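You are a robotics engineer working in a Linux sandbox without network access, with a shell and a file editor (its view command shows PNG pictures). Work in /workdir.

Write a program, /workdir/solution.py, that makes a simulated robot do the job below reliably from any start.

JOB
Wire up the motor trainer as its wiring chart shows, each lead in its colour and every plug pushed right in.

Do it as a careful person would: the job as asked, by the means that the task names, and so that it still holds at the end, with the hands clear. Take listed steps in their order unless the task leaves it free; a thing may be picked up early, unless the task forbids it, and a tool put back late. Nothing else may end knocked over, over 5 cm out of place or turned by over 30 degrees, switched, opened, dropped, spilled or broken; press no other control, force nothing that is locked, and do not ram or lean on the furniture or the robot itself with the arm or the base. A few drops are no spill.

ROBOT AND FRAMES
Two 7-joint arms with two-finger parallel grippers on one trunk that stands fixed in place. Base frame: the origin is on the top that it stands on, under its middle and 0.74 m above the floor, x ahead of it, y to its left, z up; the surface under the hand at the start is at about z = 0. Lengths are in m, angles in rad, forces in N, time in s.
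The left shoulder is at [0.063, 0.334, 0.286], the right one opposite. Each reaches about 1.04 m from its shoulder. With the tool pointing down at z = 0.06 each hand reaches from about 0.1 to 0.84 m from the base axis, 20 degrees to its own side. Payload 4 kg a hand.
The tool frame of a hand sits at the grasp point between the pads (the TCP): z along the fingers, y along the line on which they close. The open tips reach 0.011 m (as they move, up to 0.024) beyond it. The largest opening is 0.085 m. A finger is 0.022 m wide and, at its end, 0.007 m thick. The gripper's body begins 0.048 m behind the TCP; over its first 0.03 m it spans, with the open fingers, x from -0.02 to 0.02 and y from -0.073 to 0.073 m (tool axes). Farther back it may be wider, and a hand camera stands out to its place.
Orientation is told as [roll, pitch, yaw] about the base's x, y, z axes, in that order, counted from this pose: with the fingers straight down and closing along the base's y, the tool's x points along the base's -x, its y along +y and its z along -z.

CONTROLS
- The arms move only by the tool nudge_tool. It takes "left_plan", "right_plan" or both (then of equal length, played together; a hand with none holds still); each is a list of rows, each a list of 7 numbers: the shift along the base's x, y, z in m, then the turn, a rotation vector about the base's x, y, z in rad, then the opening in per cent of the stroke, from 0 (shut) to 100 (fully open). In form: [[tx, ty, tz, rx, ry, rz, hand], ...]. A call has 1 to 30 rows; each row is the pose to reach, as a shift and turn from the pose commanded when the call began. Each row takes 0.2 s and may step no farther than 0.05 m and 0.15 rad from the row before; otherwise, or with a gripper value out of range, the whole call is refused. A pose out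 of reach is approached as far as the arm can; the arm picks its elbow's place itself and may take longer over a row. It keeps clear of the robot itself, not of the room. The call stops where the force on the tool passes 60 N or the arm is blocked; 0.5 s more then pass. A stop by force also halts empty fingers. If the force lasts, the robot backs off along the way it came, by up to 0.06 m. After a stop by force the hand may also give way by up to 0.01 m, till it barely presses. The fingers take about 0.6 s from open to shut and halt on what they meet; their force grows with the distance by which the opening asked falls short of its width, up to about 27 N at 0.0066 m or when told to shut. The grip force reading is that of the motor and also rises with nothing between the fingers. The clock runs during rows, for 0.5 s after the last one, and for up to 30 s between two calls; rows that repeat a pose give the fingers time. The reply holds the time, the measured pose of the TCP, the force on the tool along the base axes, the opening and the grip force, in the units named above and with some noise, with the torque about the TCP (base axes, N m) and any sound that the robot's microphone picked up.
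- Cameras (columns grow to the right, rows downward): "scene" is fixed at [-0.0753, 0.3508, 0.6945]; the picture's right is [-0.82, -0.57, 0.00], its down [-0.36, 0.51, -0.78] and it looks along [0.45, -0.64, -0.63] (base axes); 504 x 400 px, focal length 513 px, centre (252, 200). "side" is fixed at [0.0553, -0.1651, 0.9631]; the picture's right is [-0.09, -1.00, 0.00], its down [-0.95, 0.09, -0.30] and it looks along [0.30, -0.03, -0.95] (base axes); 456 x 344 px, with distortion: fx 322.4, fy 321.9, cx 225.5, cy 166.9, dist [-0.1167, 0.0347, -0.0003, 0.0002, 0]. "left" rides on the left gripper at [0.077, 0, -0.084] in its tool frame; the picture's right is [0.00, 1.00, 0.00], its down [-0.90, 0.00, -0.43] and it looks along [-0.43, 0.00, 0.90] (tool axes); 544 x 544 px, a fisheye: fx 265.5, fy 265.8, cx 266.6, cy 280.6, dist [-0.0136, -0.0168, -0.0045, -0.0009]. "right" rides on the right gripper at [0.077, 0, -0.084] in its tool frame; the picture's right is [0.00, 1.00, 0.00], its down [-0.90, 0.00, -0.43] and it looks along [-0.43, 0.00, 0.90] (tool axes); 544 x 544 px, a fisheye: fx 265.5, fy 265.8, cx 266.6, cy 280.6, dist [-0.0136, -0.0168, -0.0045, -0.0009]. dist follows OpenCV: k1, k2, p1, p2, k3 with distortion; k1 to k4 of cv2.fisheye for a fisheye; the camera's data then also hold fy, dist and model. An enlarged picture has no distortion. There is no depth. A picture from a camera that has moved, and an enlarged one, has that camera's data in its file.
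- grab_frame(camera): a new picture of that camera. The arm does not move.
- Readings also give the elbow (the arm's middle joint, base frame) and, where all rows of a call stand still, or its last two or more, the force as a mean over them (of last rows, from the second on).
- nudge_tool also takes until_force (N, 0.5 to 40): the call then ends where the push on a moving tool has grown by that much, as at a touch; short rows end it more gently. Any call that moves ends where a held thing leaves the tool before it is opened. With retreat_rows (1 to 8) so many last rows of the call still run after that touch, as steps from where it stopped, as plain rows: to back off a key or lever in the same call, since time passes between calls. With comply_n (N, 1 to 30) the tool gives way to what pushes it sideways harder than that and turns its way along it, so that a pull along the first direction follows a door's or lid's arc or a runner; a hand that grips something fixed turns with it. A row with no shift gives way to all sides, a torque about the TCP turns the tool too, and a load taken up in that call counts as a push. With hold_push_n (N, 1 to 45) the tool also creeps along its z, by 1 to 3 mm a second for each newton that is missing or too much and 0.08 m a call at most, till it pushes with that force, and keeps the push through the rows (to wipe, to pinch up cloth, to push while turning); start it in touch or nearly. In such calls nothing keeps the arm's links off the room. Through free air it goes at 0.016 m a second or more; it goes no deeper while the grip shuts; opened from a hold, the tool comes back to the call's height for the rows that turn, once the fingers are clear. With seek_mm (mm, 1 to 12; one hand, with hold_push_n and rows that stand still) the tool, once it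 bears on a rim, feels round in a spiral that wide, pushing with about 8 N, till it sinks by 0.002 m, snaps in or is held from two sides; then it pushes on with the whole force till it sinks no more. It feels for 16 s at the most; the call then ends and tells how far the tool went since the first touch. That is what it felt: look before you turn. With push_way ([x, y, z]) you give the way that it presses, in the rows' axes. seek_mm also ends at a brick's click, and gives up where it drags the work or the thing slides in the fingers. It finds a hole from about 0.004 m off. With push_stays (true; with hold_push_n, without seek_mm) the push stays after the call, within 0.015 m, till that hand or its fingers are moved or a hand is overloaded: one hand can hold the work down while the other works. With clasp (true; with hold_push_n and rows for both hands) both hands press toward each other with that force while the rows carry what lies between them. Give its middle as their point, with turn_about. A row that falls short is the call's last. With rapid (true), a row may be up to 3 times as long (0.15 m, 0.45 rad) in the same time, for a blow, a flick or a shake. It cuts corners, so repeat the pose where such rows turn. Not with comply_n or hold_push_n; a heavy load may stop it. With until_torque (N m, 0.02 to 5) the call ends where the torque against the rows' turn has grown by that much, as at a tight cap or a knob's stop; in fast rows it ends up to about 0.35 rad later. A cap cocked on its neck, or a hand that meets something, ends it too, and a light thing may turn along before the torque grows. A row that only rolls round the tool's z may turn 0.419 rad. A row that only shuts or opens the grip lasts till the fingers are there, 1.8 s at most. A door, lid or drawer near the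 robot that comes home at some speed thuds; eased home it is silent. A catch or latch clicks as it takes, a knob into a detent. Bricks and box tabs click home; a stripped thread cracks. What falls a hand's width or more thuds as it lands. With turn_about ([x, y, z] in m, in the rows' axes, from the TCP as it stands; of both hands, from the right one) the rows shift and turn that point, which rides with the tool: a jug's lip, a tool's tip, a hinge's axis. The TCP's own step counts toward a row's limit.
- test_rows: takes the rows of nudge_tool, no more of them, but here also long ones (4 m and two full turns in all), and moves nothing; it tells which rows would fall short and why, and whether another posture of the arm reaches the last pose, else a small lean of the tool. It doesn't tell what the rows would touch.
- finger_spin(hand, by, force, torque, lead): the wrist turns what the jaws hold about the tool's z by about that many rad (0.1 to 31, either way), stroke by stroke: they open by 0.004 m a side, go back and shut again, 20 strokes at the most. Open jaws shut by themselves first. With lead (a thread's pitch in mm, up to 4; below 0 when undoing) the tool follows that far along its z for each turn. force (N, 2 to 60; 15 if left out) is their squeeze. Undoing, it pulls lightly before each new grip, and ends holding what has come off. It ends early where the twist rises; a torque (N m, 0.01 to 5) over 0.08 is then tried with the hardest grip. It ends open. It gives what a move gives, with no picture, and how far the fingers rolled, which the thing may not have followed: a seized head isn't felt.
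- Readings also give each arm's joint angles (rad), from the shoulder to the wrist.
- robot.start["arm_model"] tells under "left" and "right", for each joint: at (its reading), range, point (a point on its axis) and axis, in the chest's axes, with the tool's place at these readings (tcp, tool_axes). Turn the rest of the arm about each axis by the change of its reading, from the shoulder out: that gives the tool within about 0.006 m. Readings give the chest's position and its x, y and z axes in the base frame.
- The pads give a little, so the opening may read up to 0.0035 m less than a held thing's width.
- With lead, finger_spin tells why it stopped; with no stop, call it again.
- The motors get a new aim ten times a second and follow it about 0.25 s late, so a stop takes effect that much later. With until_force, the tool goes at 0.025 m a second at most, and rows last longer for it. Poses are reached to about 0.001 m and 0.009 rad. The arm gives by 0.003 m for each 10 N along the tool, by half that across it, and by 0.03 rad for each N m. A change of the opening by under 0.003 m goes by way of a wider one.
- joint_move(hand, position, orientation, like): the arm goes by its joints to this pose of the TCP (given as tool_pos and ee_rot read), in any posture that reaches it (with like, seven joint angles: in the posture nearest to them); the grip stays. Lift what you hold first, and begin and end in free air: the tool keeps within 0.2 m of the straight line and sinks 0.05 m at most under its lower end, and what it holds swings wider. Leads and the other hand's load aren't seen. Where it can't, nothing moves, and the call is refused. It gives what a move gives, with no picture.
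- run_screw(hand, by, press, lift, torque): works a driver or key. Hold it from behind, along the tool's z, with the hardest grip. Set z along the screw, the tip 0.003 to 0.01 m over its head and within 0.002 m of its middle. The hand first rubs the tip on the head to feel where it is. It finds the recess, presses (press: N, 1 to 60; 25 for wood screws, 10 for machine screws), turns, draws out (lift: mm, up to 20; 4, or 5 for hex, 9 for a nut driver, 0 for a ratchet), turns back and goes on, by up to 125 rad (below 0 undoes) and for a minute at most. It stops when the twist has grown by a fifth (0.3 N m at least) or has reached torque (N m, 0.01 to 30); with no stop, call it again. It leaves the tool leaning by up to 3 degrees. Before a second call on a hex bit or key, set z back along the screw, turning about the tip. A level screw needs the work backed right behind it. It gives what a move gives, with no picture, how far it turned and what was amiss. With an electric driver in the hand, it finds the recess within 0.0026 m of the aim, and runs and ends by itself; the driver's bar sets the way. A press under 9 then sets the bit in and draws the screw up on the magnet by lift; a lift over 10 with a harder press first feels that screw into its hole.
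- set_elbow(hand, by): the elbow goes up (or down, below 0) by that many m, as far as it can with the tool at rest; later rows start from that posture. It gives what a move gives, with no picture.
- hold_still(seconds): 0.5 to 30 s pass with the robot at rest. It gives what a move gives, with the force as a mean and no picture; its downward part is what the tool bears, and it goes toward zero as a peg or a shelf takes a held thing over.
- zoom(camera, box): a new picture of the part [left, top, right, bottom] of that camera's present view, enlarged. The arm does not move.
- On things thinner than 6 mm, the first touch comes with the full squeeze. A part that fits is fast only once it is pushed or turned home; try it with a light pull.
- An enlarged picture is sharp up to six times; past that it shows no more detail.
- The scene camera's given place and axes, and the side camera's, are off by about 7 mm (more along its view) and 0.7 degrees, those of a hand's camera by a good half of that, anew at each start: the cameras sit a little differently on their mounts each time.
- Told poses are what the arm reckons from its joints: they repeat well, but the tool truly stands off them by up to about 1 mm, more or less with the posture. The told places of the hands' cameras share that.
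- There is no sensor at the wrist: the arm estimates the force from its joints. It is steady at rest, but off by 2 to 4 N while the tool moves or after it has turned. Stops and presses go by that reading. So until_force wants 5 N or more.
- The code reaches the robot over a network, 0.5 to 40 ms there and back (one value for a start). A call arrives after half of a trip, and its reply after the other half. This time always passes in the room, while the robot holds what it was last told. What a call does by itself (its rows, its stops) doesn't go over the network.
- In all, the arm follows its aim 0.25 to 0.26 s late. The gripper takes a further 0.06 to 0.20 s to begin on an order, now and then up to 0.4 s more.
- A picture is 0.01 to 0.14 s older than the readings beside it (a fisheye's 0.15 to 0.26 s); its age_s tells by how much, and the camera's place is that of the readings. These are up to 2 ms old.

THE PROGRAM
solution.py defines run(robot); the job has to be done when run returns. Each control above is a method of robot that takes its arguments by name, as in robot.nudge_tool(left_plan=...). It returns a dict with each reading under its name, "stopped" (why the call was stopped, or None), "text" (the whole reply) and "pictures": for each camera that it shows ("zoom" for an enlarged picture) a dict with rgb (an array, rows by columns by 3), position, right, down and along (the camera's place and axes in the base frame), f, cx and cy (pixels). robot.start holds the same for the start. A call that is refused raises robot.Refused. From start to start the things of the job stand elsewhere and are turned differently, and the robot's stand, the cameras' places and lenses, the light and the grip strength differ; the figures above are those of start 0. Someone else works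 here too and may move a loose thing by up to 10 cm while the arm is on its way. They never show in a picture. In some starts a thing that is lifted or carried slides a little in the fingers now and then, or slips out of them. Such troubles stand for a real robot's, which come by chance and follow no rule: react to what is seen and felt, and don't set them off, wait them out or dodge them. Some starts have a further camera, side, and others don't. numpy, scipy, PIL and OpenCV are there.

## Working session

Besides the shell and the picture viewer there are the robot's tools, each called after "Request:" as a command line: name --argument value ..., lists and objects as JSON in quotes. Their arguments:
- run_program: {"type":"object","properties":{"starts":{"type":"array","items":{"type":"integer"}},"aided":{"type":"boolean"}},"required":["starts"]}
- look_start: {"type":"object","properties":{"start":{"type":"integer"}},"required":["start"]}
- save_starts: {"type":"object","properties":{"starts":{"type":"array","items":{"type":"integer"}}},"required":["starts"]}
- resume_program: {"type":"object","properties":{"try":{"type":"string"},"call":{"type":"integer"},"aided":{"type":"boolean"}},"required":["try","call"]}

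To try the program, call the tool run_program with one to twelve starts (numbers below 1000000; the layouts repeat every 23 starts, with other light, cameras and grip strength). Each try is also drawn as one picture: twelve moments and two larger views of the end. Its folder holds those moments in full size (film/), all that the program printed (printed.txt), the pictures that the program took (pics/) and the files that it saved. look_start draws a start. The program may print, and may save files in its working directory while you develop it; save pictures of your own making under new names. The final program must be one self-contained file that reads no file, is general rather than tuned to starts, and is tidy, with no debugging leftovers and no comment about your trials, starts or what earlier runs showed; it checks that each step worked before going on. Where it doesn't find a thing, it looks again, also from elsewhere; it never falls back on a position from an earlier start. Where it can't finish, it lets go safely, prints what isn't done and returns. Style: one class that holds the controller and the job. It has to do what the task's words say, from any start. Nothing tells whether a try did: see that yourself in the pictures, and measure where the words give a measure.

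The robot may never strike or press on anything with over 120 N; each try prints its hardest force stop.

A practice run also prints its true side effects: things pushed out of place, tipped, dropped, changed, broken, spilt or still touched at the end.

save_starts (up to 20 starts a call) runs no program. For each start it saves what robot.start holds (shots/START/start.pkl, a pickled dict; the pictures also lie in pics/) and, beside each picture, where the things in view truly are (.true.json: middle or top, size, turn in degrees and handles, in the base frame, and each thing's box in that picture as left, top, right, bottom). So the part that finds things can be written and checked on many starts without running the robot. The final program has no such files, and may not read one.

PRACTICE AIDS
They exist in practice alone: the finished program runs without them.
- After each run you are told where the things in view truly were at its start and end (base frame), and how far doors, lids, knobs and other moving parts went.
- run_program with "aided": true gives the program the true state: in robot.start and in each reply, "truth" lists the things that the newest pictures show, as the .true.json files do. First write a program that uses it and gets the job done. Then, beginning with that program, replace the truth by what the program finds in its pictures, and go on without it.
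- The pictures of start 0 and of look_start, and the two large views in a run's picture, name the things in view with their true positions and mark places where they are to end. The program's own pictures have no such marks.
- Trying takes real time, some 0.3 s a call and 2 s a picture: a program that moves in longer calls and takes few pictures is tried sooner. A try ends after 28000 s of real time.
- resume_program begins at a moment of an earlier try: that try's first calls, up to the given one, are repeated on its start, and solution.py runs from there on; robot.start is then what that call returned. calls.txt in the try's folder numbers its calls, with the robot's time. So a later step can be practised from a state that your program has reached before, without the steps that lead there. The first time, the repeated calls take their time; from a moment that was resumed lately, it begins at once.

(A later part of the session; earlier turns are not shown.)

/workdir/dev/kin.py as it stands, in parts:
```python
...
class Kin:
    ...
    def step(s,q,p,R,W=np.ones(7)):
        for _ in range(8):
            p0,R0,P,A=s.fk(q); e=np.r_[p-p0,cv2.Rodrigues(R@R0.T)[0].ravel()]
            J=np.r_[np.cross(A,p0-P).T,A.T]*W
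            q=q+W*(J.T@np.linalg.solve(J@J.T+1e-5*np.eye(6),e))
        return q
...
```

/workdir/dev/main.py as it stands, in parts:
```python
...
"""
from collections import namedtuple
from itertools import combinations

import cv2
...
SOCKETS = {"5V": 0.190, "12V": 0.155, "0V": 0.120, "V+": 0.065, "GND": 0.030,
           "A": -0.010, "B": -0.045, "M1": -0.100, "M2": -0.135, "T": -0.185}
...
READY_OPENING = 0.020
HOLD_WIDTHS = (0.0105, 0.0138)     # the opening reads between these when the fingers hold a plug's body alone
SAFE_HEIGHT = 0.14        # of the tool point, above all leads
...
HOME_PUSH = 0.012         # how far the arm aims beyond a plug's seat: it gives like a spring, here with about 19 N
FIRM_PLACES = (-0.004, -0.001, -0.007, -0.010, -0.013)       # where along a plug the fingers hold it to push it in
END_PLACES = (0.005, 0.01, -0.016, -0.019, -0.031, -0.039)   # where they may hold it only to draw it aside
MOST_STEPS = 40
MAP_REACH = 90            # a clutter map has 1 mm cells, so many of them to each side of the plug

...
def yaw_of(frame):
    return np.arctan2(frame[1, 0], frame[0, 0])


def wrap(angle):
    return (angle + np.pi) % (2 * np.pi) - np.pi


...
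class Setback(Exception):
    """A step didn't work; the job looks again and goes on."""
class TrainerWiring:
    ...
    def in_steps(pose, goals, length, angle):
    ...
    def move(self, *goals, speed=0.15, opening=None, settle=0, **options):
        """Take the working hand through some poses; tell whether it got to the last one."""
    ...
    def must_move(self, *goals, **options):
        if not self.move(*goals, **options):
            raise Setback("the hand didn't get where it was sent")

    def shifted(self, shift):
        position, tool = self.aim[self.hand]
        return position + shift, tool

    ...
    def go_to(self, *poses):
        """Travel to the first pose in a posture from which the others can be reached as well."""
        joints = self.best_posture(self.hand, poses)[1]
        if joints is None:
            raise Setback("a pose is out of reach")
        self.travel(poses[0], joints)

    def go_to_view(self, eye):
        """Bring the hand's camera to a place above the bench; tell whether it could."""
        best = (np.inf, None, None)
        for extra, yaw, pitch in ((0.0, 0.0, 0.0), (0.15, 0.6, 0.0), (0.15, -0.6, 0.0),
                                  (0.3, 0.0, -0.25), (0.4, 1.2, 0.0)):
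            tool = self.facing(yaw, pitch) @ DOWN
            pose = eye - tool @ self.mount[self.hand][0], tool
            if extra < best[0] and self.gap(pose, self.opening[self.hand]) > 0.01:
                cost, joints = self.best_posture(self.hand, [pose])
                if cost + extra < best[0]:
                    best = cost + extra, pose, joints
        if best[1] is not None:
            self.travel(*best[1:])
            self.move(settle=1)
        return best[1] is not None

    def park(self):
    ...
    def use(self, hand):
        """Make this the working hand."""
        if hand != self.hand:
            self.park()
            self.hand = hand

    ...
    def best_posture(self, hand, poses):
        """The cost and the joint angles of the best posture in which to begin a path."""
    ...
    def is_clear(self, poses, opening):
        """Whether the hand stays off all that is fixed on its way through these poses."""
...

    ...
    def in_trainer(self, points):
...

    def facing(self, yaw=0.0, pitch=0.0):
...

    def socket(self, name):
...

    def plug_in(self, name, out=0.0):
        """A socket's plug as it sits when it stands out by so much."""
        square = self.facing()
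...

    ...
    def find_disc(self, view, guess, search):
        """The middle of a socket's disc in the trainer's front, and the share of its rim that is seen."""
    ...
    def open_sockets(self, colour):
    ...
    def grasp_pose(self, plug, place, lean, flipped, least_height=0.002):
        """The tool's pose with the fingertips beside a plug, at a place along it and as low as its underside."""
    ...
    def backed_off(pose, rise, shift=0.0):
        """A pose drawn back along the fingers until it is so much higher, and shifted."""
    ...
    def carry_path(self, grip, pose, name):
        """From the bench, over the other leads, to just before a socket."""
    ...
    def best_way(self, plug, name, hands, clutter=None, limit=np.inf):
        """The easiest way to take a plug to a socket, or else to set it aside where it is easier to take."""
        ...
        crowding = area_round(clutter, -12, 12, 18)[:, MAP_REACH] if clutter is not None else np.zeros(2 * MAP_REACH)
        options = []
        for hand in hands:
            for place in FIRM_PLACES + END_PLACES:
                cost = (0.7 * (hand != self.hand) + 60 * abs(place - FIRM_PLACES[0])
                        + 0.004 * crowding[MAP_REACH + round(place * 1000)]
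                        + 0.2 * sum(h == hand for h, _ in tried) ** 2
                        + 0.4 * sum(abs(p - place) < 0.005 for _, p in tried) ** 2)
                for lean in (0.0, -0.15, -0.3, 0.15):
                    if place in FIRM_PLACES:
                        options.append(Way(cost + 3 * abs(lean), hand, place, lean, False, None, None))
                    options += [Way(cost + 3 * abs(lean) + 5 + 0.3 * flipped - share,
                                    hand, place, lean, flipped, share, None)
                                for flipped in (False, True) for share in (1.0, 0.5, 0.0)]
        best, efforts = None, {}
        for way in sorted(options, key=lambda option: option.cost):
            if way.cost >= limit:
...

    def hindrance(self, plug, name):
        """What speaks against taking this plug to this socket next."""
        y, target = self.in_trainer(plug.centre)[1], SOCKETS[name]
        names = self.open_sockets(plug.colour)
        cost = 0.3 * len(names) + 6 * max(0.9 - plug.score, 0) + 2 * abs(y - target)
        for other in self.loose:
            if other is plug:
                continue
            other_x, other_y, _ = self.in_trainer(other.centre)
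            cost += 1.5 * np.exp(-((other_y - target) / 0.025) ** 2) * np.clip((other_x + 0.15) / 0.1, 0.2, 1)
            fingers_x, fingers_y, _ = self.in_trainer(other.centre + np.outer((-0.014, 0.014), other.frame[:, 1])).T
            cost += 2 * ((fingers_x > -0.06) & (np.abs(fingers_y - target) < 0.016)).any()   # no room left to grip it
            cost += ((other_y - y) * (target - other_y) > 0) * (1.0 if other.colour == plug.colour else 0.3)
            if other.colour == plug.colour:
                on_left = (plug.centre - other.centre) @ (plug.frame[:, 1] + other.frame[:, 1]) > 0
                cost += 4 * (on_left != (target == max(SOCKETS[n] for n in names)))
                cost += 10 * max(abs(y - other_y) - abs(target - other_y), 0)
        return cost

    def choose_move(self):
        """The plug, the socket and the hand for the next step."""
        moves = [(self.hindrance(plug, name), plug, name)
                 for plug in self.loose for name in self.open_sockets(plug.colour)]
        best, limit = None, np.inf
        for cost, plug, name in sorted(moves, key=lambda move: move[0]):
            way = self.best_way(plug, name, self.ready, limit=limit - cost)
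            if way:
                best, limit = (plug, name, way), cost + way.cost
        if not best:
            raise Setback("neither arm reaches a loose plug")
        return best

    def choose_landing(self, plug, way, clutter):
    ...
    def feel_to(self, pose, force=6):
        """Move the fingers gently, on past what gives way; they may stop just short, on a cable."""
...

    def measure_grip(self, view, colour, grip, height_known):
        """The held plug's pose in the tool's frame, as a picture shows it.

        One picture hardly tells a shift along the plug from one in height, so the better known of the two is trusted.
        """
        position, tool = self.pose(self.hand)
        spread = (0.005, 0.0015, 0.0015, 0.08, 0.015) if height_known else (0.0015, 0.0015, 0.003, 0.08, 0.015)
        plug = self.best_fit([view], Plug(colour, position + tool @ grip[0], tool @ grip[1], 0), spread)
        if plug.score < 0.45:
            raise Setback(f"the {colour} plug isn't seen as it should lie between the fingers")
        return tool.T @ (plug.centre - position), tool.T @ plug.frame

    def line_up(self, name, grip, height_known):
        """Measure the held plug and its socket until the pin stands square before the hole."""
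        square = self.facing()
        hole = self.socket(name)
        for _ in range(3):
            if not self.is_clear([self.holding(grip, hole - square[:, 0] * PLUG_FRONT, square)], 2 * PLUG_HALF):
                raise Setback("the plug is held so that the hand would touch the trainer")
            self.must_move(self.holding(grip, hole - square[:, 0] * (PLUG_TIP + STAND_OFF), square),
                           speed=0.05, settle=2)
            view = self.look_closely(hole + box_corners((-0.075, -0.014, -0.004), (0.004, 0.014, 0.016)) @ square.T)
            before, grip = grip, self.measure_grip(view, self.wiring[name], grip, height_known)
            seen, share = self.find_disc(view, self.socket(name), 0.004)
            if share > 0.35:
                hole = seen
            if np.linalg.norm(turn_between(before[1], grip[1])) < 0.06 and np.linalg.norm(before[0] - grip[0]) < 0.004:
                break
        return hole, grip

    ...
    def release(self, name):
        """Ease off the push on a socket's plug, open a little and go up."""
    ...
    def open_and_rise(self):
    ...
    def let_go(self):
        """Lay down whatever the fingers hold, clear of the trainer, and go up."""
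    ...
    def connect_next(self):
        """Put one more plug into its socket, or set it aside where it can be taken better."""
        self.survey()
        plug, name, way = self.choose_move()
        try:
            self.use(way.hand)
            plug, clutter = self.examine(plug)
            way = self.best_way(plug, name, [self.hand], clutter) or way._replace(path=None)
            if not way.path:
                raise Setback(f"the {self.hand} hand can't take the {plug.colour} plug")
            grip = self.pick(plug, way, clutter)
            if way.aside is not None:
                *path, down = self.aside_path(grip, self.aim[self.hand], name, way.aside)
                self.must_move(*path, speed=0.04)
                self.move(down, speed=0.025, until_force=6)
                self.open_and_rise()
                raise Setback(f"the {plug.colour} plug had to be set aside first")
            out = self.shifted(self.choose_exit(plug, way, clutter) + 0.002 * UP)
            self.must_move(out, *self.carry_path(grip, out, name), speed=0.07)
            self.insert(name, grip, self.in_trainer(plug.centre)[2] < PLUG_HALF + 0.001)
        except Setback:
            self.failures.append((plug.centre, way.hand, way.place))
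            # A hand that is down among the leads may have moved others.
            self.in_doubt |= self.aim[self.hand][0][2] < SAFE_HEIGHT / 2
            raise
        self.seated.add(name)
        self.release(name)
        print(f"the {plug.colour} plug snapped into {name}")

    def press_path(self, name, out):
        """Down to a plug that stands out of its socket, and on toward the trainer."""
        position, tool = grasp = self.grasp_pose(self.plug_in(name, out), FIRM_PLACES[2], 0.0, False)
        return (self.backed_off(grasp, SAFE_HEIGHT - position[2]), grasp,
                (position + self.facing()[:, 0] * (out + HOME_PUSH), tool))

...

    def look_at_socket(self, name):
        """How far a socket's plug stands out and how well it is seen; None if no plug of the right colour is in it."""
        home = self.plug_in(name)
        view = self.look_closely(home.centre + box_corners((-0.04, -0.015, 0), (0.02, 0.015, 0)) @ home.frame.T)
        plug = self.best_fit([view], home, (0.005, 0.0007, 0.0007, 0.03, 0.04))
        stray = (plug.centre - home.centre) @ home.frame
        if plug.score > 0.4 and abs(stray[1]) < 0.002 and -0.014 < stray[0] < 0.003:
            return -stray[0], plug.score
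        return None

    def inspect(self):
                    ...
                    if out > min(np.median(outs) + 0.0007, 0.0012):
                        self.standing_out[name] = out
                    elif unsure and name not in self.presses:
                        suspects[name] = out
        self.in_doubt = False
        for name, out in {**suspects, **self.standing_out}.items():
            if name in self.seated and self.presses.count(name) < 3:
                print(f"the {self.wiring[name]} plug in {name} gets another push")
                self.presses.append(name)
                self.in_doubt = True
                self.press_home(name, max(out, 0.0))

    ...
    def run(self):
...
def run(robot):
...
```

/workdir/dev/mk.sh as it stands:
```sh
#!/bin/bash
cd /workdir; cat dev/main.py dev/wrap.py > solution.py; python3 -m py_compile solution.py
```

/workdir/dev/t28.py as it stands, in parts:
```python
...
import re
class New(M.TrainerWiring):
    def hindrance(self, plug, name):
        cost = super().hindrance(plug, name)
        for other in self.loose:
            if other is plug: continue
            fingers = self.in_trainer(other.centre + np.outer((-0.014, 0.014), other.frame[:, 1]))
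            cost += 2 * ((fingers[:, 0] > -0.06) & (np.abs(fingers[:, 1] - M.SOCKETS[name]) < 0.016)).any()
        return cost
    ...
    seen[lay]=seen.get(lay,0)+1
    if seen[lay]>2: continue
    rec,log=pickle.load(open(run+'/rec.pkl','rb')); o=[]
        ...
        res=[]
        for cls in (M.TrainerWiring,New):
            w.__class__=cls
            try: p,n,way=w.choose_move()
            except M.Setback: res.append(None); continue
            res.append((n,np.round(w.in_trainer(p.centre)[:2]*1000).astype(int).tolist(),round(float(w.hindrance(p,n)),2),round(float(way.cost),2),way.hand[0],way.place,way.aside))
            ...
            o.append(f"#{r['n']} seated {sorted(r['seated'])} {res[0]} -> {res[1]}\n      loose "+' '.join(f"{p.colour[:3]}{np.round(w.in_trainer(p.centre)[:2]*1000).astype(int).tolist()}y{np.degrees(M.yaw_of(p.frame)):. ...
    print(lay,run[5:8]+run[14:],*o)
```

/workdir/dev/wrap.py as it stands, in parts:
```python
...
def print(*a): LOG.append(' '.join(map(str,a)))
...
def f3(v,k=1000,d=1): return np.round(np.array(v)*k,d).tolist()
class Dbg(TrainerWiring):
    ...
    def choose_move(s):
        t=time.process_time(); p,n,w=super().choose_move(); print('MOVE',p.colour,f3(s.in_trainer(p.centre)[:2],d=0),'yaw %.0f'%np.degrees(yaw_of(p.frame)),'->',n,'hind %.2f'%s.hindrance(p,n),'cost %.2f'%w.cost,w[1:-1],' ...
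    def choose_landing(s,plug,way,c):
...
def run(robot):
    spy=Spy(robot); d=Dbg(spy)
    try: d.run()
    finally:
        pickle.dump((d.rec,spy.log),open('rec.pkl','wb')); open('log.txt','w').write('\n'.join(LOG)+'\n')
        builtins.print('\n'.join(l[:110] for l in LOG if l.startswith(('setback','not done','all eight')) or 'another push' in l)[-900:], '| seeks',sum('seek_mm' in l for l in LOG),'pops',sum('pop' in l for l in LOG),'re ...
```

```bash
cd /workdir && cp dev/main.py dev/main_027.py && cp dev/main_026.py dev/main.py && python3 - <<'E'
s=open('dev/main.py').read()
def rep(a,b):
    global s
    assert s.count(a)==1,a
    s=s.replace(a,b)
rep("from collections import namedtuple\n","from collections import namedtuple\nfrom contextlib import contextmanager\n")
rep("MOST_STEPS = 40\n","LEANS = (0.0, -0.15, -0.3, 0.15)                             # of the fingers, along the plug\nMOST_STEPS = 40\n")
rep("for lean in (0.0, -0.15, -0.3, 0.15):","for lean in LEANS:")
rep('''    def hindrance(self, plug, name):
''','''    @contextmanager
    def supposing(self, seated):
        """Plan as if just these sockets were filled."""
        known, self.seated = self.seated, seated
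        try:
            yield
        finally:
            self.seated = known

    def tightness(self, plug):
        """Zero if the fingers have room beside a lying plug's middle, more if only by its ends, most if nowhere."""
        for cost, places in ((0, FIRM_PLACES[:3]), (0.7, FIRM_PLACES[3:]), (2, END_PLACES)):
            grasps = (self.grasp_pose(plug, place, lean, False) for place in places for lean in LEANS)
            if any(self.is_clear([grasp, self.backed_off(grasp, 0.06)], READY_OPENING) for grasp in grasps):
                return cost
        return 20

    def hindrance(self, plug, name):
''')
rep('''            cost += ((other_y - y) * (target - other_y) > 0) * (1.0 if other.colour == plug.colour else 0.3)
''','''            if other_x > -0.11 and abs(other_y - target) < 0.07:
                cost -= self.tightness(other)
                with self.supposing(self.seated | {name}):
                    cost += self.tightness(other)
            cost += ((other_y - y) * (target - other_y) > 0) * (1.0 if other.colour == plug.colour else 0.3)
''')
rep('''        """The plug, the socket and the hand for the next step."""''','''        """The plug, the socket and the way for the next step; None if no loose plug can be taken."""''')
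rep('''        if not best:
            raise Setback("neither arm reaches a loose plug")
        return best
''','''        return best
''')
rep('''            seen, share = self.find_disc(view, self.socket(name), 0.004)
''','''            if grip[0] @ grip[1][:, 0] > -FIRM_PLACES[-1] + 0.006:
                raise Setback(f"the {self.wiring[name]} plug has slid too far in the fingers")
            seen, share = self.find_disc(view, self.socket(name), 0.004)
''')
a=s.index("    def press_path(self"); b=s.index("    def look_at_socket(")
s=s[:a]+'''    def seated_path(self, name, out, stroke):
        """Down to a plug that stands so far out of its socket, and on by a stroke toward the trainer."""
        position, tool = grasp = self.grasp_pose(self.plug_in(name, out), FIRM_PLACES[2], 0.0, False)
        return self.backed_off(grasp, SAFE_HEIGHT - position[2]), grasp, (position + self.facing()[:, 0] * stroke, tool)

    def take_seated(self, name, out, stroke):
        """Take hold of a plug in its socket, with the hand that reaches it well.  Gives the stroke's end."""
        path = self.seated_path(name, out, stroke)
        self.use(min(self.ready, key=lambda hand: self.best_posture(hand, path)[0] + 2 * (hand != self.hand)))
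        above, grasp, end = self.seated_path(name, out, stroke)
        self.in_doubt = True
        self.go_to(above, grasp, end)
        self.must_move(self.backed_off(grasp, 0.025), opening=READY_OPENING, settle=1)
        self.feel_to(grasp)
        self.move(opening=0.0, settle=1)
        if not HOLD_WIDTHS[0] < self.reading[self.hand + "_grip_width"] < HOLD_WIDTHS[1]:
            self.open_and_rise()
            raise Setback(f"the fingers don't hold the plug in {name} alone")
        return end

    def press_home(self, name, out):
        self.move(self.take_seated(name, out, out + HOME_PUSH), speed=0.015, settle=1, until_force=24)
        self.release(name)

    def unplug(self, name):
        """Pull a plug straight out of its socket and lay it down away from the trainer."""
        end = self.take_seated(name, 0.0, -0.11)
        if not self.move(self.shifted(-0.03 * self.facing()[:, 0]), speed=0.015, until_force=30):
            self.release(name)
            raise Setback(f"the plug in {name} didn't come out")
        self.seated.discard(name)
        self.must_move(end, speed=0.06)
        self.let_go()

    def make_room(self):
        """Unplug as few plugs as will let the fingers at a loose one.  Gives the move that is then possible."""
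        for count in (1, 2):
            for plug in self.loose:
                name = self.open_sockets(plug.colour)[0]
                near = sorted(self.seated, key=lambda other: np.linalg.norm(self.plug_in(other).centre - plug.centre))
                for blockers in combinations(near[:3], count):
                    with self.supposing(self.seated.difference(blockers)):
                        way = self.best_way(plug, name, self.ready)
                    if way:
                        for blocker in blockers:
                            print(f"the plug in {blocker} comes out again to make room for a {plug.colour} one")
                            self.unplug(blocker)
                        return plug, name, way
        raise Setback("neither arm reaches a loose plug")

'''+s[b:]
rep("plug, name, way = self.choose_move()\n","plug, name, way = self.choose_move() or self.make_room()\n")
rep('''                self.presses.append(name)
                self.in_doubt = True
''','''                self.presses.append(name)
''')
open('dev/main.py','w').write(s)
w=open('dev/wrap.py').read()
w=w.replace("t=time.process_time(); p,n,w=super().choose_move(); print(","t=time.process_time(); mv=super().choose_move()\n        if not mv: print('MOVE none'); return mv\n        p,n,w=mv; print(")
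w=w.replace("'another push' in l)","'another push' in l or 'make room' in l)")
open('dev/wrap.py','w').write(w)
t=open('dev/t28.py').read()
a=t.index('class New'); b=t.index('seen={}')
t=t[:a]+'''class Old(M.TrainerWiring):
    def tightness(self, plug): return 0
'''+t[b:]
t=t.replace("(M.TrainerWiring,New)","(Old,M.TrainerWiring)").replace("except M.Setback","except TypeError").replace("if seen[lay]>2","if seen[lay]>3").replace("    print(lay,run[5:8]+run[14:],*o)","    if o: print(lay,run[5:8]+run[14:],*o)")
open('dev/t28.py','w').write(t)
E
awk 'length>120' dev/main.py; bash dev/mk.sh; timeout 570 python3 dev/t28.py '025_*' '023_*' '022_*' '021_*' '026_*' 2>&1 | cut -c1-220
```

```text
5 025731520 #192 seated ['A', 'B', 'GND', 'M1', 'M2', 'V+'] ('12V', [-71, 126], 1.35, 0.06, 'l', -0.004, None) -> ('0V', [-49, 171], 1.81, 0.07, 'l', -0.004, None)
      loose red[-71, 126]y30 bla[-49, 171]y38
5 02315967 #192 seated ['A', 'B', 'GND', 'M1', 'M2', 'V+'] ('12V', [-71, 125], 1.36, 0.06, 'l', -0.004, None) -> ('0V', [-47, 171], 1.84, 0.07, 'l', -0.004, None)
      loose red[-71, 125]y30 bla[-47, 171]y38
5 026215745 #192 seated ['A', 'B', 'GND', 'M1', 'M2', 'V+'] ('12V', [-68, 128], 1.35, 0.06, 'l', -0.004, None) -> ('0V', [-49, 171], 1.82, 0.07, 'l', -0.004, None)
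      loose red[-68, 128]y30 bla[-49, 171]y37
18 025141100 #191 seated ['A', 'B', 'GND', 'M1', 'M2', 'V+'] ('0V', [-64, 203], 0.93, 0.09, 'l', -0.004, None) -> ('12V', [-34, 93], 0.46, 1.06, 'l', -0.013, None)
      loose red[-34, 93]y-7 bla[-64, 203]y53
18 022611703 #191 seated ['A', 'B', 'GND', 'M1', 'M2', 'V+'] ('0V', [-62, 204], 0.94, 0.09, 'l', -0.004, None) -> ('12V', [-32, 93], 0.45, 1.36, 'l', -0.01, None)
      loose red[-32, 93]y-7 bla[-62, 204]y53
```

```bash
cd /workdir && python3 - <<'E'
s=open('dev/main.py').read()
a="if grip[0] @ grip[1][:, 0] > -FIRM_PLACES[-1] + 0.006:"
assert s.count(a)==1
open('dev/main.py','w').write(s.replace(a,"if grip[0][0] < FIRM_PLACES[-1] - 0.006:"))
E
cat > dev/stress.py <<'E'

# ======================= stress experiment: choose the order that walls loose plugs in, until the first unplugging
class Dbg(Dbg):
    spite=True
    def hindrance(s,plug,name):
        if not s.spite: return super().hindrance(plug,name)
        y,target=s.in_trainer(plug.centre)[1],SOCKETS[name]; names=s.open_sockets(plug.colour)
        cost=6*max(0.9-plug.score,0)+30*max(s.in_trainer(plug.centre)[0]+0.05,0)*5
        for other in s.loose:
            if other is plug: continue
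            ox,oy,_=s.in_trainer(other.centre)
            cost-=2*np.exp(-((oy-target)/0.04)**2)*np.clip((ox+0.09)/0.05,0,1)
            if other.colour==plug.colour:
                on_left=(plug.centre-other.centre)@(plug.frame[:,1]+other.frame[:,1])>0
                cost+=6*(on_left!=(target==max(SOCKETS[n] for n in names)))
        return cost
    def choose_move(s):
        if s.spite:
            best=None
            for plug in s.loose:
                for name in s.open_sockets(plug.colour):
                    way=s.best_way(plug,name,s.ready,limit=3)
                    if way and (not best or s.hindrance(plug,name)+way.cost<best[0]): best=(s.hindrance(plug,name)+way.cost,plug,name,way)
            if best:
                _,p,n,w=best; print('MOVE',p.colour,f3(s.in_trainer(p.centre)[:2],d=0),'yaw %.0f'%np.degrees(yaw_of(p.frame)),'->',n,'spite'); return p,n,w
            s.spite=False
        return super().choose_move()
E
cat dev/main.py dev/wrap.py dev/stress.py > solution.py && python3 -m py_compile solution.py && echo ok
```

```text
ok
```

Request:
run_program --starts '[20,9,6,7,18,12]' --aided true

```text
start 20: the program ran to its end; ended at 473 s after 319 calls; force stops 0; side effects: none; picture: runs/028_start20/film.png
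truly, at the start (base frame, m): black lead middle [0.148, -0.009, 0.004]; black plug middle [0.24, 0.033, 0.006], turned -81.0 degrees; black plug middle [0.248, -0.021, 0.006], turned -81.0 degrees; red lead middle [0.23, -0.024, 0.003]; red plug middle [0.322, 0.018, 0.006], turned -81.0 degrees; red plug middle [0.33, -0.035, 0.006], turned -81.0 degrees; blue lead middle [0.241, -0.115, 0.003]; blue plug middle [0.34, -0.099, 0.006], turned -96.0 degrees; blue plug middle [0.334, -0.153, 0.006], turned -96.0 degrees; yellow lead middle [0.243, -0.308, 0.003]; yellow plug middle [0.338, -0.273, 0.006], turned -85.0 degrees; yellow plug middle [0.342, -0.327, 0.006], turned -85.0 degrees; wiring chart middle [0.597, -0.145, 0.133], turned -90.0 degrees; blue upper arm middle [0.298, 0.268, 0.131], turned to 43.0 degrees (shut 30.0, open 120.0); training arm turntable middle [0.325, 0.234, 0.079], turned to 40.0 degrees (shut -60.0, open 60.0); green forearm middle [0.267, 0.304, 0.163], turned to -96.0 degrees (shut -105.0, open 20.0)
truly, at the end (base frame, m): black lead middle [0.295, -0.095, 0.023]; black plug middle [0.382, -0.025, 0.036], turned -90.0 degrees; black plug middle [0.382, -0.115, 0.036], turned -90.0 degrees; red lead middle [0.288, -0.033, 0.019]; red plug middle [0.382, 0.01, 0.036], turned -90.0 degrees; red plug middle [0.382, -0.08, 0.036], turned -90.0 degrees; blue lead middle [0.305, -0.19, 0.021]; blue plug middle [0.382, -0.245, 0.036], turned -90.0 degrees; blue plug middle [0.382, -0.19, 0.036], turned -90.0 degrees; yellow lead middle [0.291, -0.217, 0.019]; yellow plug middle [0.382, -0.155, 0.036], turned -90.0 degrees; yellow plug middle [0.382, -0.28, 0.036], turned -90.0 degrees
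truly, parts that move: blue upper arm turns from 30 (shut) to 120 (open) degrees: 43 at the start, 43 to 43 on the way, 43 at the end; training arm turntable turns from -60 (shut) to 60 (open) degrees: 40 at the start, 40 to 40 on the way, 40 at the end; green forearm turns from -105 (shut) to 20 (open) degrees: -96 at the start, -96 to -96 on the way, -96 at the end; orange claw turns from -80 (shut) to 80 (open) degrees: 45 at the start, 45 to 45 on the way, 45 at the end
setback: the blue plug had to be set aside first
all eight plugs are in | seeks 0 pops 1 refused 0 leant 0

start 9: the program ran to its end; ended at 1065 s after 849 calls; force stops 1, the hardest at 66 N; side effects: none; picture: runs/028_start9/film.png
truly, at the start (base frame, m): black lead middle [0.152, 0.036, 0.004]; black plug middle [0.249, 0.062, 0.006], turned -89.0 degrees; black plug middle [0.25, 0.008, 0.006], turned -91.0 degrees; red lead middle [0.225, 0.016, 0.003]; red plug middle [0.324, 0.029, 0.006], turned -98.0 degrees; red plug middle [0.317, -0.025, 0.006], turned -98.0 degrees; blue lead middle [0.229, -0.071, 0.003]; blue plug middle [0.329, -0.061, 0.006], turned -100.0 degrees; blue plug middle [0.32, -0.114, 0.006], turned -100.0 degrees; yellow lead middle [0.231, -0.196, 0.003]; yellow plug middle [0.329, -0.221, 0.006], turned -120.0 degrees; yellow plug middle [0.302, -0.268, 0.006], turned -120.0 degrees; wiring chart middle [0.597, -0.095, 0.133], turned -90.0 degrees; training arm turntable middle [0.325, 0.284, 0.079], turned to 40.0 degrees (shut -60.0, open 60.0); blue upper arm middle [0.298, 0.317, 0.131], turned to 43.0 degrees (shut 30.0, open 120.0)
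truly, at the end (base frame, m): black lead middle [0.31, -0.055, 0.055]; black plug middle [0.382, 0.025, 0.036], turned -90.0 degrees; black plug middle [0.382, -0.065, 0.036], turned -98.0 degrees; red lead middle [0.288, 0.015, 0.019]; red plug middle [0.382, 0.06, 0.036], turned -90.0 degrees; red plug middle [0.382, -0.03, 0.036], turned -90.0 degrees; blue lead middle [0.311, -0.186, 0.022]; blue plug middle [0.382, -0.195, 0.036], turned -90.0 degrees; blue plug middle [0.382, -0.14, 0.036], turned -89.0 degrees; yellow lead middle [0.309, -0.184, 0.022]; yellow plug middle [0.382, -0.105, 0.036], turned -90.0 degrees; yellow plug middle [0.382, -0.23, 0.036], turned -90.0 degrees
truly, parts that move: training arm turntable turns from -60 (shut) to 60 (open) degrees: 40 at the start, 40 to 40 on the way, 40 at the end; blue upper arm turns from 30 (shut) to 120 (open) degrees: 43 at the start, 43 to 43 on the way, 43 at the end; green forearm turns from -105 (shut) to 20 (open) degrees: -96 at the start, -96 to -96 on the way, -96 at the end; orange claw turns from -80 (shut) to 80 (open) degrees: 45 at the start, 45 to 45 on the way, 45 at the end
setback: the blue plug isn't seen as it should lie between the fingers
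the black plug in 0V gets another push
the black plug in GND gets another push
setback: the fingers met something beside the plug
setback: the fingers met something beside the plug
setback: the fingers met something beside the plug
the black plug in GND gets another push
setback: the hand didn't get where it was sent
setback: the fingers met something beside the plug
the black plug in 0V gets another push
setback: the fingers met something beside the plug
the yellow plug in A gets another push
setback: the fingers met something beside the plug
the blue plug in B gets another push
setback: the fingers met something beside the plug
setback: the fingers met something beside the plug
setback: the fingers don't hold the blue plug alone
setback: the fingers don't hold the blue plug alone
all eight plugs are in | seeks 1 pops 1 refused 0 leant 0

start 6: the program ran to its end; ended at 486 s after 333 calls; force stops 0; side effects: none; picture: runs/028_start6/film.png
truly, at the start (base frame, m): black lead middle [0.284, 0.08, 0.003]; black plug middle [0.384, 0.074, 0.006], turned -109.0 degrees; black plug middle [0.366, 0.023, 0.006], turned -109.0 degrees; red lead middle [0.274, -0.053, 0.003]; red plug middle [0.369, -0.02, 0.006], turned -86.0 degrees; red plug middle [0.372, -0.074, 0.006], turned -86.0 degrees; blue lead middle [0.241, -0.117, 0.003]; blue plug middle [0.341, -0.123, 0.006], turned -109.0 degrees; blue plug middle [0.323, -0.174, 0.006], turned -110.0 degrees; yellow lead middle [0.29, -0.254, 0.003]; yellow plug middle [0.39, -0.24, 0.006], turned -98.0 degrees; yellow plug middle [0.382, -0.294, 0.006], turned -98.0 degrees; wiring chart middle [0.647, -0.095, 0.133], turned -90.0 degrees; training arm turntable middle [0.375,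 0.284, 0.079], turned to 40.0 degrees (shut -60.0, open 60.0); blue upper arm middle [0.348, 0.317, 0.131], turned to 43.0 degrees (shut 30.0, open 120.0); green forearm middle [0.317, 0.354, 0.163], turned to -96.0 degrees (shut -105.0, open 20.0)
truly, at the end (base frame, m): black lead middle [0.347, -0.014, 0.022]; black plug middle [0.432, -0.065, 0.036], turned -90.0 degrees; black plug middle [0.432, 0.025, 0.036], turned -90.0 degrees; red lead middle [0.342, -0.005, 0.019]; red plug middle [0.432, 0.06, 0.036], turned -89.0 degrees; red plug middle [0.432, -0.03, 0.036], turned -90.0 degrees; blue lead middle [0.337, -0.166, 0.019]; blue plug middle [0.432, -0.14, 0.036], turned -90.0 degrees; blue plug middle [0.432, -0.195, 0.036], turned -89.0 degrees; yellow lead middle [0.341, -0.168, 0.02]; yellow plug middle [0.432, -0.105, 0.036], turned -90.0 degrees; yellow plug middle [0.432, -0.23, 0.036], turned -90.0 degrees
truly, parts that move: training arm turntable turns from -60 (shut) to 60 (open) degrees: 40 at the start, 40 to 40 on the way, 40 at the end; blue upper arm turns from 30 (shut) to 120 (open) degrees: 43 at the start, 43 to 43 on the way, 43 at the end; green forearm turns from -105 (shut) to 20 (open) degrees: -96 at the start, -96 to -96 on the way, -96 at the end; orange claw turns from -80 (shut) to 80 (open) degrees: 45 at the start, 45 to 45 on the way, 45 at the end
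setback: the black plug isn't seen as it should lie between the fingers
setback: the yellow plug had to be set aside first
the black plug in GND gets another push
all eight plugs are in | seeks 0 pops 0 refused 0 leant 0

start 7: the program ran to its end; ended at 415 s after 269 calls; force stops 0; side effects: none; picture: runs/028_start7/film.png
truly, at the start (base frame, m): black lead middle [0.273, 0.004, 0.003]; black plug middle [0.37, 0.031, 0.006], turned -90.0 degrees; black plug middle [0.37, -0.023, 0.006], turned -90.0 degrees; red lead middle [0.245, -0.09, 0.003]; red plug middle [0.341, -0.058, 0.006], turned -87.0 degrees; red plug middle [0.344, -0.112, 0.006], turned -87.0 degrees; blue lead middle [0.275, -0.251, 0.003]; blue plug middle [0.341, -0.174, 0.006], turned -57.0 degrees; blue plug middle [0.37, -0.22, 0.006], turned -56.0 degrees; yellow lead middle [0.224, -0.256, 0.005]; yellow plug middle [0.321, -0.282, 0.006], turned -120.0 degrees; yellow plug middle [0.294, -0.326, 0.006], turned -119.0 degrees; wiring chart middle [0.647, -0.145, 0.133], turned -90.0 degrees; blue upper arm middle [0.348, 0.268, 0.131], turned to 43.0 degrees (shut 30.0, open 120.0); training arm turntable middle [0.375, 0.234, 0.079], turned to 40.0 degrees (shut -60.0, open 60.0); green forearm middle [0.317, 0.304, 0.163], turned to -96.0 degrees (shut -105.0, open 20.0)
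truly, at the end (base frame, m): black lead middle [0.338, -0.07, 0.021]; black plug middle [0.432, -0.025, 0.036], turned -90.0 degrees; black plug middle [0.432, -0.115, 0.036], turned -90.0 degrees; red lead middle [0.34, -0.036, 0.016]; red plug middle [0.432, 0.01, 0.036], turned -90.0 degrees; red plug middle [0.432, -0.08, 0.036], turned -90.0 degrees; blue lead middle [0.337, -0.217, 0.02]; blue plug middle [0.432, -0.19, 0.036], turned -90.0 degrees; blue plug middle [0.432, -0.245, 0.036], turned -90.0 degrees; yellow lead middle [0.34, -0.217, 0.023]; yellow plug middle [0.432, -0.155, 0.036], turned -90.0 degrees; yellow plug middle [0.432, -0.28, 0.036], turned -90.0 degrees
truly, parts that move: blue upper arm turns from 30 (shut) to 120 (open) degrees: 43 at the start, 43 to 43 on the way, 43 at the end; training arm turntable turns from -60 (shut) to 60 (open) degrees: 40 at the start, 40 to 40 on the way, 40 at the end; green forearm turns from -105 (shut) to 20 (open) degrees: -96 at the start, -96 to -96 on the way, -96 at the end
setback: the black plug had to be set aside first
all eight plugs are in | seeks 0 pops 0 refused 0 leant 0

start 18: the program ran to its end; ended at 445 s after 309 calls; force stops 0; side effects: none; picture: runs/028_start18/film.png
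truly, at the start (base frame, m): black lead middle [0.242, 0.06, 0.003]; black plug middle [0.33, 0.109, 0.006], turned -76.0 degrees; black plug middle [0.342, 0.057, 0.006], turned -76.0 degrees; red lead middle [0.222, -0.081, 0.003]; red plug middle [0.308, -0.025, 0.006], turned -69.0 degrees; red plug middle [0.32, -0.075, 0.006], turned -71.0 degrees; blue lead middle [0.215, -0.16, 0.003]; blue plug middle [0.306, -0.124, 0.006], turned -83.0 degrees; blue plug middle [0.316, -0.171, 0.006], turned -86.0 degrees; yellow lead middle [0.209, -0.288, 0.003]; yellow plug middle [0.294, -0.235, 0.006], turned -74.0 degrees; yellow plug middle [0.31, -0.287, 0.006], turned -74.0 degrees; wiring chart middle [0.597, -0.095, 0.133], turned -90.0 degrees; blue upper arm middle [0.298, 0.317, 0.131], turned to 43.0 degrees (shut 30.0, open 120.0); training arm turntable middle [0.325, 0.284, 0.079], turned to 40.0 degrees (shut -60.0, open 60.0); green forearm middle [0.267, 0.354, 0.163], turned to -96.0 degrees (shut -105.0, open 20.0)
truly, at the end (base frame, m): black lead middle [0.294, -0.016, 0.015]; black plug middle [0.382, 0.025, 0.036], turned -90.0 degrees; black plug middle [0.382, -0.065, 0.036], turned -90.0 degrees; red lead middle [0.291, 0.026, 0.019]; red plug middle [0.382, 0.06, 0.036], turned -90.0 degrees; red plug middle [0.382, -0.03, 0.036], turned -90.0 degrees; blue lead middle [0.287, -0.167, 0.02]; blue plug middle [0.382, -0.14, 0.036], turned -90.0 degrees; blue plug middle [0.382, -0.195, 0.036], turned -90.0 degrees; yellow lead middle [0.291, -0.167, 0.019]; yellow plug middle [0.382, -0.105, 0.036], turned -90.0 degrees; yellow plug middle [0.382, -0.23, 0.036], turned -90.0 degrees
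truly, parts that move: blue upper arm turns from 30 (shut) to 120 (open) degrees: 43 at the start, 43 to 43 on the way, 43 at the end; training arm turntable turns from -60 (shut) to 60 (open) degrees: 40 at the start, 40 to 40 on the way, 40 at the end; green forearm turns from -105 (shut) to 20 (open) degrees: -96 at the start, -96 to -96 on the way, -96 at the end
setback: the fingers don't hold the red plug alone
setback: the red plug had to be set aside first
all eight plugs are in | seeks 0 pops 0 refused 0 leant 0

start 12: the program ran to its end; ended at 505 s after 361 calls; force stops 0; side effects: none; picture: runs/028_start12/film.png
truly, at the start (base frame, m): black lead middle [0.251, 0.04, 0.003]; black plug middle [0.318, 0.115, 0.006], turned -57.0 degrees; black plug middle [0.347, 0.069, 0.006], turned -57.0 degrees; red lead middle [0.203, -0.014, 0.004]; red plug middle [0.298, 0.018, 0.006], turned -86.0 degrees; red plug middle [0.301, -0.036, 0.006], turned -87.0 degrees; blue lead middle [0.223, -0.085, 0.003]; blue plug middle [0.323, -0.094, 0.006], turned -111.0 degrees; blue plug middle [0.303, -0.145, 0.006], turned -111.0 degrees; yellow lead middle [0.19, -0.288, 0.003]; yellow plug middle [0.28, -0.244, 0.006], turned -79.0 degrees; yellow plug middle [0.29, -0.297, 0.006], turned -79.0 degrees; wiring chart middle [0.599, -0.099, 0.133], turned -90.0 degrees; blue upper arm middle [0.298, 0.317, 0.131], turned to 43.0 degrees (shut 30.0, open 120.0); training arm turntable middle [0.325, 0.284, 0.079], turned to 40.0 degrees (shut -60.0, open 60.0); green forearm middle [0.267, 0.354, 0.163], turned to -96.0 degrees (shut -105.0, open 20.0)
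truly, at the end (base frame, m): black lead middle [0.288, -0.018, 0.02]; black plug middle [0.382, 0.025, 0.036], turned -90.0 degrees; black plug middle [0.382, -0.065, 0.036], turned -90.0 degrees; red lead middle [0.299, -0.01, 0.019]; red plug middle [0.382, 0.06, 0.036], turned -90.0 degrees; red plug middle [0.382, -0.03, 0.036], turned -90.0 degrees; blue lead middle [0.287, -0.167, 0.019]; blue plug middle [0.382, -0.14, 0.036], turned -90.0 degrees; blue plug middle [0.382, -0.195, 0.036], turned -90.0 degrees; yellow lead middle [0.291, -0.168, 0.021]; yellow plug middle [0.382, -0.105, 0.036], turned -90.0 degrees; yellow plug middle [0.382, -0.23, 0.036], turned -90.0 degrees
truly, parts that move: blue upper arm turns from 30 (shut) to 120 (open) degrees: 43 at the start, 43 to 43 on the way, 43 at the end; training arm turntable turns from -60 (shut) to 60 (open) degrees: 40 at the start, 40 to 40 on the way, 40 at the end; green forearm turns from -105 (shut) to 20 (open) degrees: -96 at the start, -96 to -96 on the way, -96 at the end; orange claw turns from -80 (shut) to 80 (open) degrees: 45 at the start, 45 to 45 on the way, 45 at the end
setback: the fingers don't hold the black plug alone
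the red plug in 12V gets another push
the plug in 0V comes out again to make room for a black one
setback: the black plug isn't where it was seen
all eight plugs are in | seeks 0 pops 1 refused 0 leant 0
```

```bash
cd /workdir && F='s/\(.q.,.*\) //; s/\{.until_force.: ([0-9]+)\}/uf\1/; s/stopped in row [0-9]+ \([a-z]+ hand\): //'; n=$(grep -n "didn't get where" runs/028_start9/log.txt | cut -d: -f1); sed -n "$((n-19)),$((n+3))p" runs/028_start9/log.txt | grep -v zoom | sed -E "$F" | cut -c1-175; echo; n=$(grep -n "make room" runs/028_start12/log.txt | cut -d: -f1); sed -n "$((n-3)),$((n+22))p" runs/028_start12/log.txt | grep -v zoom| sed -E "$F" | cut -c1-150; echo; grep -B3 pop runs/028_start20/log.txt runs/028_start9/log.txt -h | sed -E "$F" | cut -c1-150
```

```text
MOVE blue [-64.0, 2.0] yaw 30 -> M1 spite
   #472 joint r t=632.1 [0.4091, -0.0931, 0.1647] [-0.002, 0.002, -0.002] F [0.8, 1.3, -0.9] w 0.0194  
   #473 nudge r t=633.0 [0.409, -0.0931, 0.1656] [0.0, 0.0, -0.002] F [0.3, 2.2, -0.9] w 0.0194   
   #475 joint r t=637.6 [0.3662, -0.0142, 0.1419] [-0.002, -0.002, -0.002] F [0.9, -0.7, -1.4] w 0.0194  
   #476 nudge r t=638.5 [0.3661, -0.0144, 0.1418] [0.0, 0.0, -0.002] F [0.2, -0.9, -1.5] w 0.0194   
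  fit1 blue score 0.96 [-63.4, 1.1, 6.5] err [2.5, 0.6, -0.5] yaw 28.8/29.0 pitch -1.2/0 z [0.001, 0.014]
  fit2 blue score 0.98 [-63.4, 1.1, 7.5] err [2.6, 0.6, 0.4] yaw 28.8/29.0 pitch -0.6/0 z [0.001, 0.014]
  WAY 1.75 ('right', -0.013, 0.0, False, None) landing [0.0, 22.0]
   #478 joint r t=641.3 [0.3218, -0.0995, 0.1398] [-0.002, 0.002, 0.504] F [1.1, -0.5, -1.0] w 0.0194  
   #479 nudge r t=642.8 [0.3112, -0.0806, 0.0734] [-0.002, 0.0, 0.504] F [2.2, -1.4, -0.9] w 0.0   
   #480 nudge r t=644.7 [0.3111, -0.0804, 0.0403] [-0.002, 0.002, 0.504] F [-0.6, 0.1, 0.0] w 0.0 uf6  
   #481 nudge r t=646.2 [0.3216, -0.0998, 0.0406] [-0.002, 0.0, 0.504] F [-0.3, 3.9, 0.6] w 0.0 uf7  
   #482 nudge r t=647.5 [0.3215, -0.0997, 0.0406] [-0.002, 0.0, 0.504] F [-1.1, 4.0, -0.7] w 0.0194   
   #483 nudge r t=648.6 [0.3218, -0.0995, 0.0284] [-0.002, 0.0, 0.504] F [-2.1, -0.3, 1.4] w 0.0202 uf6  
   #484 nudge r t=649.7 [0.3218, -0.0995, 0.0284] [-0.002, 0.0, 0.504] F [-1.4, -1.2, 0.4] w 0.0119   
  exit [-20.0, 24.0]
   #485 nudge r t=654.8 [0.35, -0.1425, 0.0726] [0.072, -0.04, 0.052] F [0.0, 11.1, -2.9] w 0.0119   ['stops so far: 1, the hardest at 66 N', 'the force on the tool passed its
setback: the hand didn't get where it was sent
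   #486 nudge r t=656.3 [0.3051, -0.1353, 0.0734] [0.082, -0.06, 0.049] F [10.5, 20.7, -7.1] w 0.0119   ['stops so far: 1, the hardest at 66 N']
   #487 nudge r t=658.5 [0.3085, -0.1325, 0.0448] [0.087, -0.066, 0.047] F [5.4, 8.6, -0.7] w 0.0119 uf6  ['stops so far: 1, the hardest at 66 N', "the force on the tool chang
   #488 nudge r t=665.5 [0.3132, -0.1266, 0.0463] [0.096, -0.073, 0.045] F [1.7, 4.9, -0.2] w 0.0194   ['stops so far: 1, the hardest at 66 N']

  found black 1.08 [-14.0, 149.0] err [14.7, 2.7, -1.0] yaw 22.6/35.0 pitch -0.0/0 z [0.0, 0.015]
MOVE none
the plug in 0V comes out again to make room for a black one
   #271 joint l t=400.8 [0.3735, 0.0247, 0.1398] [0.0, 0.002, 0.002] F [0.1, -0.9, 0.2] w 0.02  
   #272 nudge l t=402.1 [0.3733, 0.0245, 0.0781] [0.0, 0.002, 0.0] F [-1.0, -0.7, -0.2] w 0.02   
   #273 nudge l t=403.8 [0.3732, 0.0246, 0.0526] [0.002, 0.002, 0.0] F [2.2, 1.8, -0.4] w 0.02 uf6  
   #274 nudge l t=405.1 [0.3731, 0.0248, 0.0527] [0.002, 0.002, 0.002] F [2.0, 2.5, -0.1] w 0.012   
   #275 nudge l t=407.6 [0.3433, 0.0242, 0.0536] [0.002, 0.002, 0.0] F [-2.0, 0.2, -1.6] w 0.012 uf30  ['heard: pop']
   #276 nudge l t=409.5 [0.2634, 0.0244, 0.053] [0.002, 0.0, 0.0] F [-0.9, 0.2, -1.3] w 0.012   
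   #277 nudge l t=410.2 [0.2636, 0.0244, 0.0529] [0.002, 0.002, 0.0] F [-0.7, -0.6, -2.1] w 0.012   
   #278 nudge l t=411.7 [0.2629, 0.0251, 0.0289] [0.002, 0.002, 0.0] F [-3.4, -0.2, 3.0] w 0.012 uf6  
   #279 nudge l t=413.0 [0.2632, 0.0246, 0.0291] [0.002, 0.002, 0.0] F [-1.9, 0.0, 3.8] w 0.0195   
   #280 nudge l t=414.5 [0.2634, 0.0249, 0.1404] [0.0, 0.002, 0.0] F [-0.2, -0.4, 1.8] w 0.0195   
   #281 joint l t=416.3 [0.4317, 0.0535, 0.1648] [0.0, 0.003, 0.0] F [-0.4, 0.8, 1.0] w 0.0195  
   #282 nudge l t=417.2 [0.4313, 0.0534, 0.1651] [0.002, 0.002, 0.0] F [-0.6, 1.0, 1.1] w 0.0195   
  fit1 black score 0.00 [-14.3, 149.2, 6.0] err [72.9, 3.4, -1.0] yaw 23.2/34.0 pitch -0.0/0 z [0.001, 0.013]
setback: the black plug isn't where it was seen
   #284 joint l t=420.2 [0.4322, -0.0019, 0.1646] [0.002, 0.002, 0.0] F [0.4, 1.6, 1.4] w 0.0195  
   #285 nudge l t=421.1 [0.4319, -0.002, 0.1654] [0.002, 0.002, 0.0] F [0.9, 1.0, 2.1] w 0.0195   
  socket 12V score 0.96 [0.8, 0.2, 0.7] err [1.0, 0.1, 0.7] yaw 0.2/0.0 pitch 0.3/0 z [0.03, 0.042]
  socket 0V score 0.00 [-0.0, 0.1, 0.0] err [65.3, 1.4, 29.0] yaw 0.5/34.0 pitch -0.0/0 z [0.001, 0.013]

   #232 nudge l t=368.1 [0.3253, -0.1816, 0.032] [0.0, -0.002, 0.22] F [1.4, 1.6, 1.2] w 0.0196 uf6  ["the force on the tool changed by as much as was
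   #233 nudge l t=369.0 [0.3242, -0.1819, 0.0282] [-0.002, -0.002, 0.225] F [-0.7, 0.3, 6.4] w 0.0196 uf6  
   #234 nudge l t=370.4 [0.3241, -0.1821, 0.0277] [-0.005, -0.005, 0.227] F [0.1, 0.1, 4.1] w 0.0032   
   #235 nudge l t=373.7 [0.2653, -0.2138, 0.032] [-0.004, 0.005, 0.007] F [-2.7, -1.9, -0.1] w 0.0036   ['heard: pop']
--
   #487 nudge r t=658.5 [0.3085, -0.1325, 0.0448] [0.087, -0.066, 0.047] F [5.4, 8.6, -0.7] w 0.0119 uf6  ['stops so far: 1, the hardest at 66 N', "th
   #488 nudge r t=665.5 [0.3132, -0.1266, 0.0463] [0.096, -0.073, 0.045] F [1.7, 4.9, -0.2] w 0.0194   ['stops so far: 1, the hardest at 66 N']
   #489 nudge r t=666.8 [0.3064, -0.1363, 0.1343] [0.101, -0.079, 0.04] F [13.1, 23.6, -18.7] w 0.0191   ['stops so far: 1, the hardest at 66 N']
   #490 joint r t=669.0 [0.3222, -0.0947, 0.2354] [0.0, -0.003, 0.006] F [-0.8, 0.6, -0.8] w 0.0194  ['heard: pop', 'stops so far: 1, the hardest at 6
```

```bash
cd /workdir && python3 - <<'E'
s=open('dev/main.py').read()
def rep(a,b):
    global s
    assert s.count(a)==1,a
    s=s.replace(a,b)
rep('''    def measure_grip(self, view''','''    def carry(self, *poses):
        """Take a held plug through some poses; if a lead holds it back, return the way it came."""
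        start = self.aim[self.hand]
        path = [start] + self.in_steps(start, poses, 0.012, 0.12)
        if not self.move(*path[1:], until_force=18):
            reached = np.argmin([np.linalg.norm(position - self.aim[self.hand][0]) for position, _ in path])
            self.move(*path[reached::-1], until_force=18)
            raise Setback("the plug was held back on its way")

    def measure_grip(self, view''')
rep("                self.must_move(*path, speed=0.04)\n","                self.carry(*path)\n")
rep("            self.must_move(out, *self.carry_path(grip, out, name), speed=0.07)\n","            self.carry(out, *self.carry_path(grip, out, name))\n")
open('dev/main.py','w').write(s)
E
cat dev/main.py dev/wrap.py dev/stress.py > solution.py && python3 -m py_compile solution.py && echo ok
```

```text
ok
```

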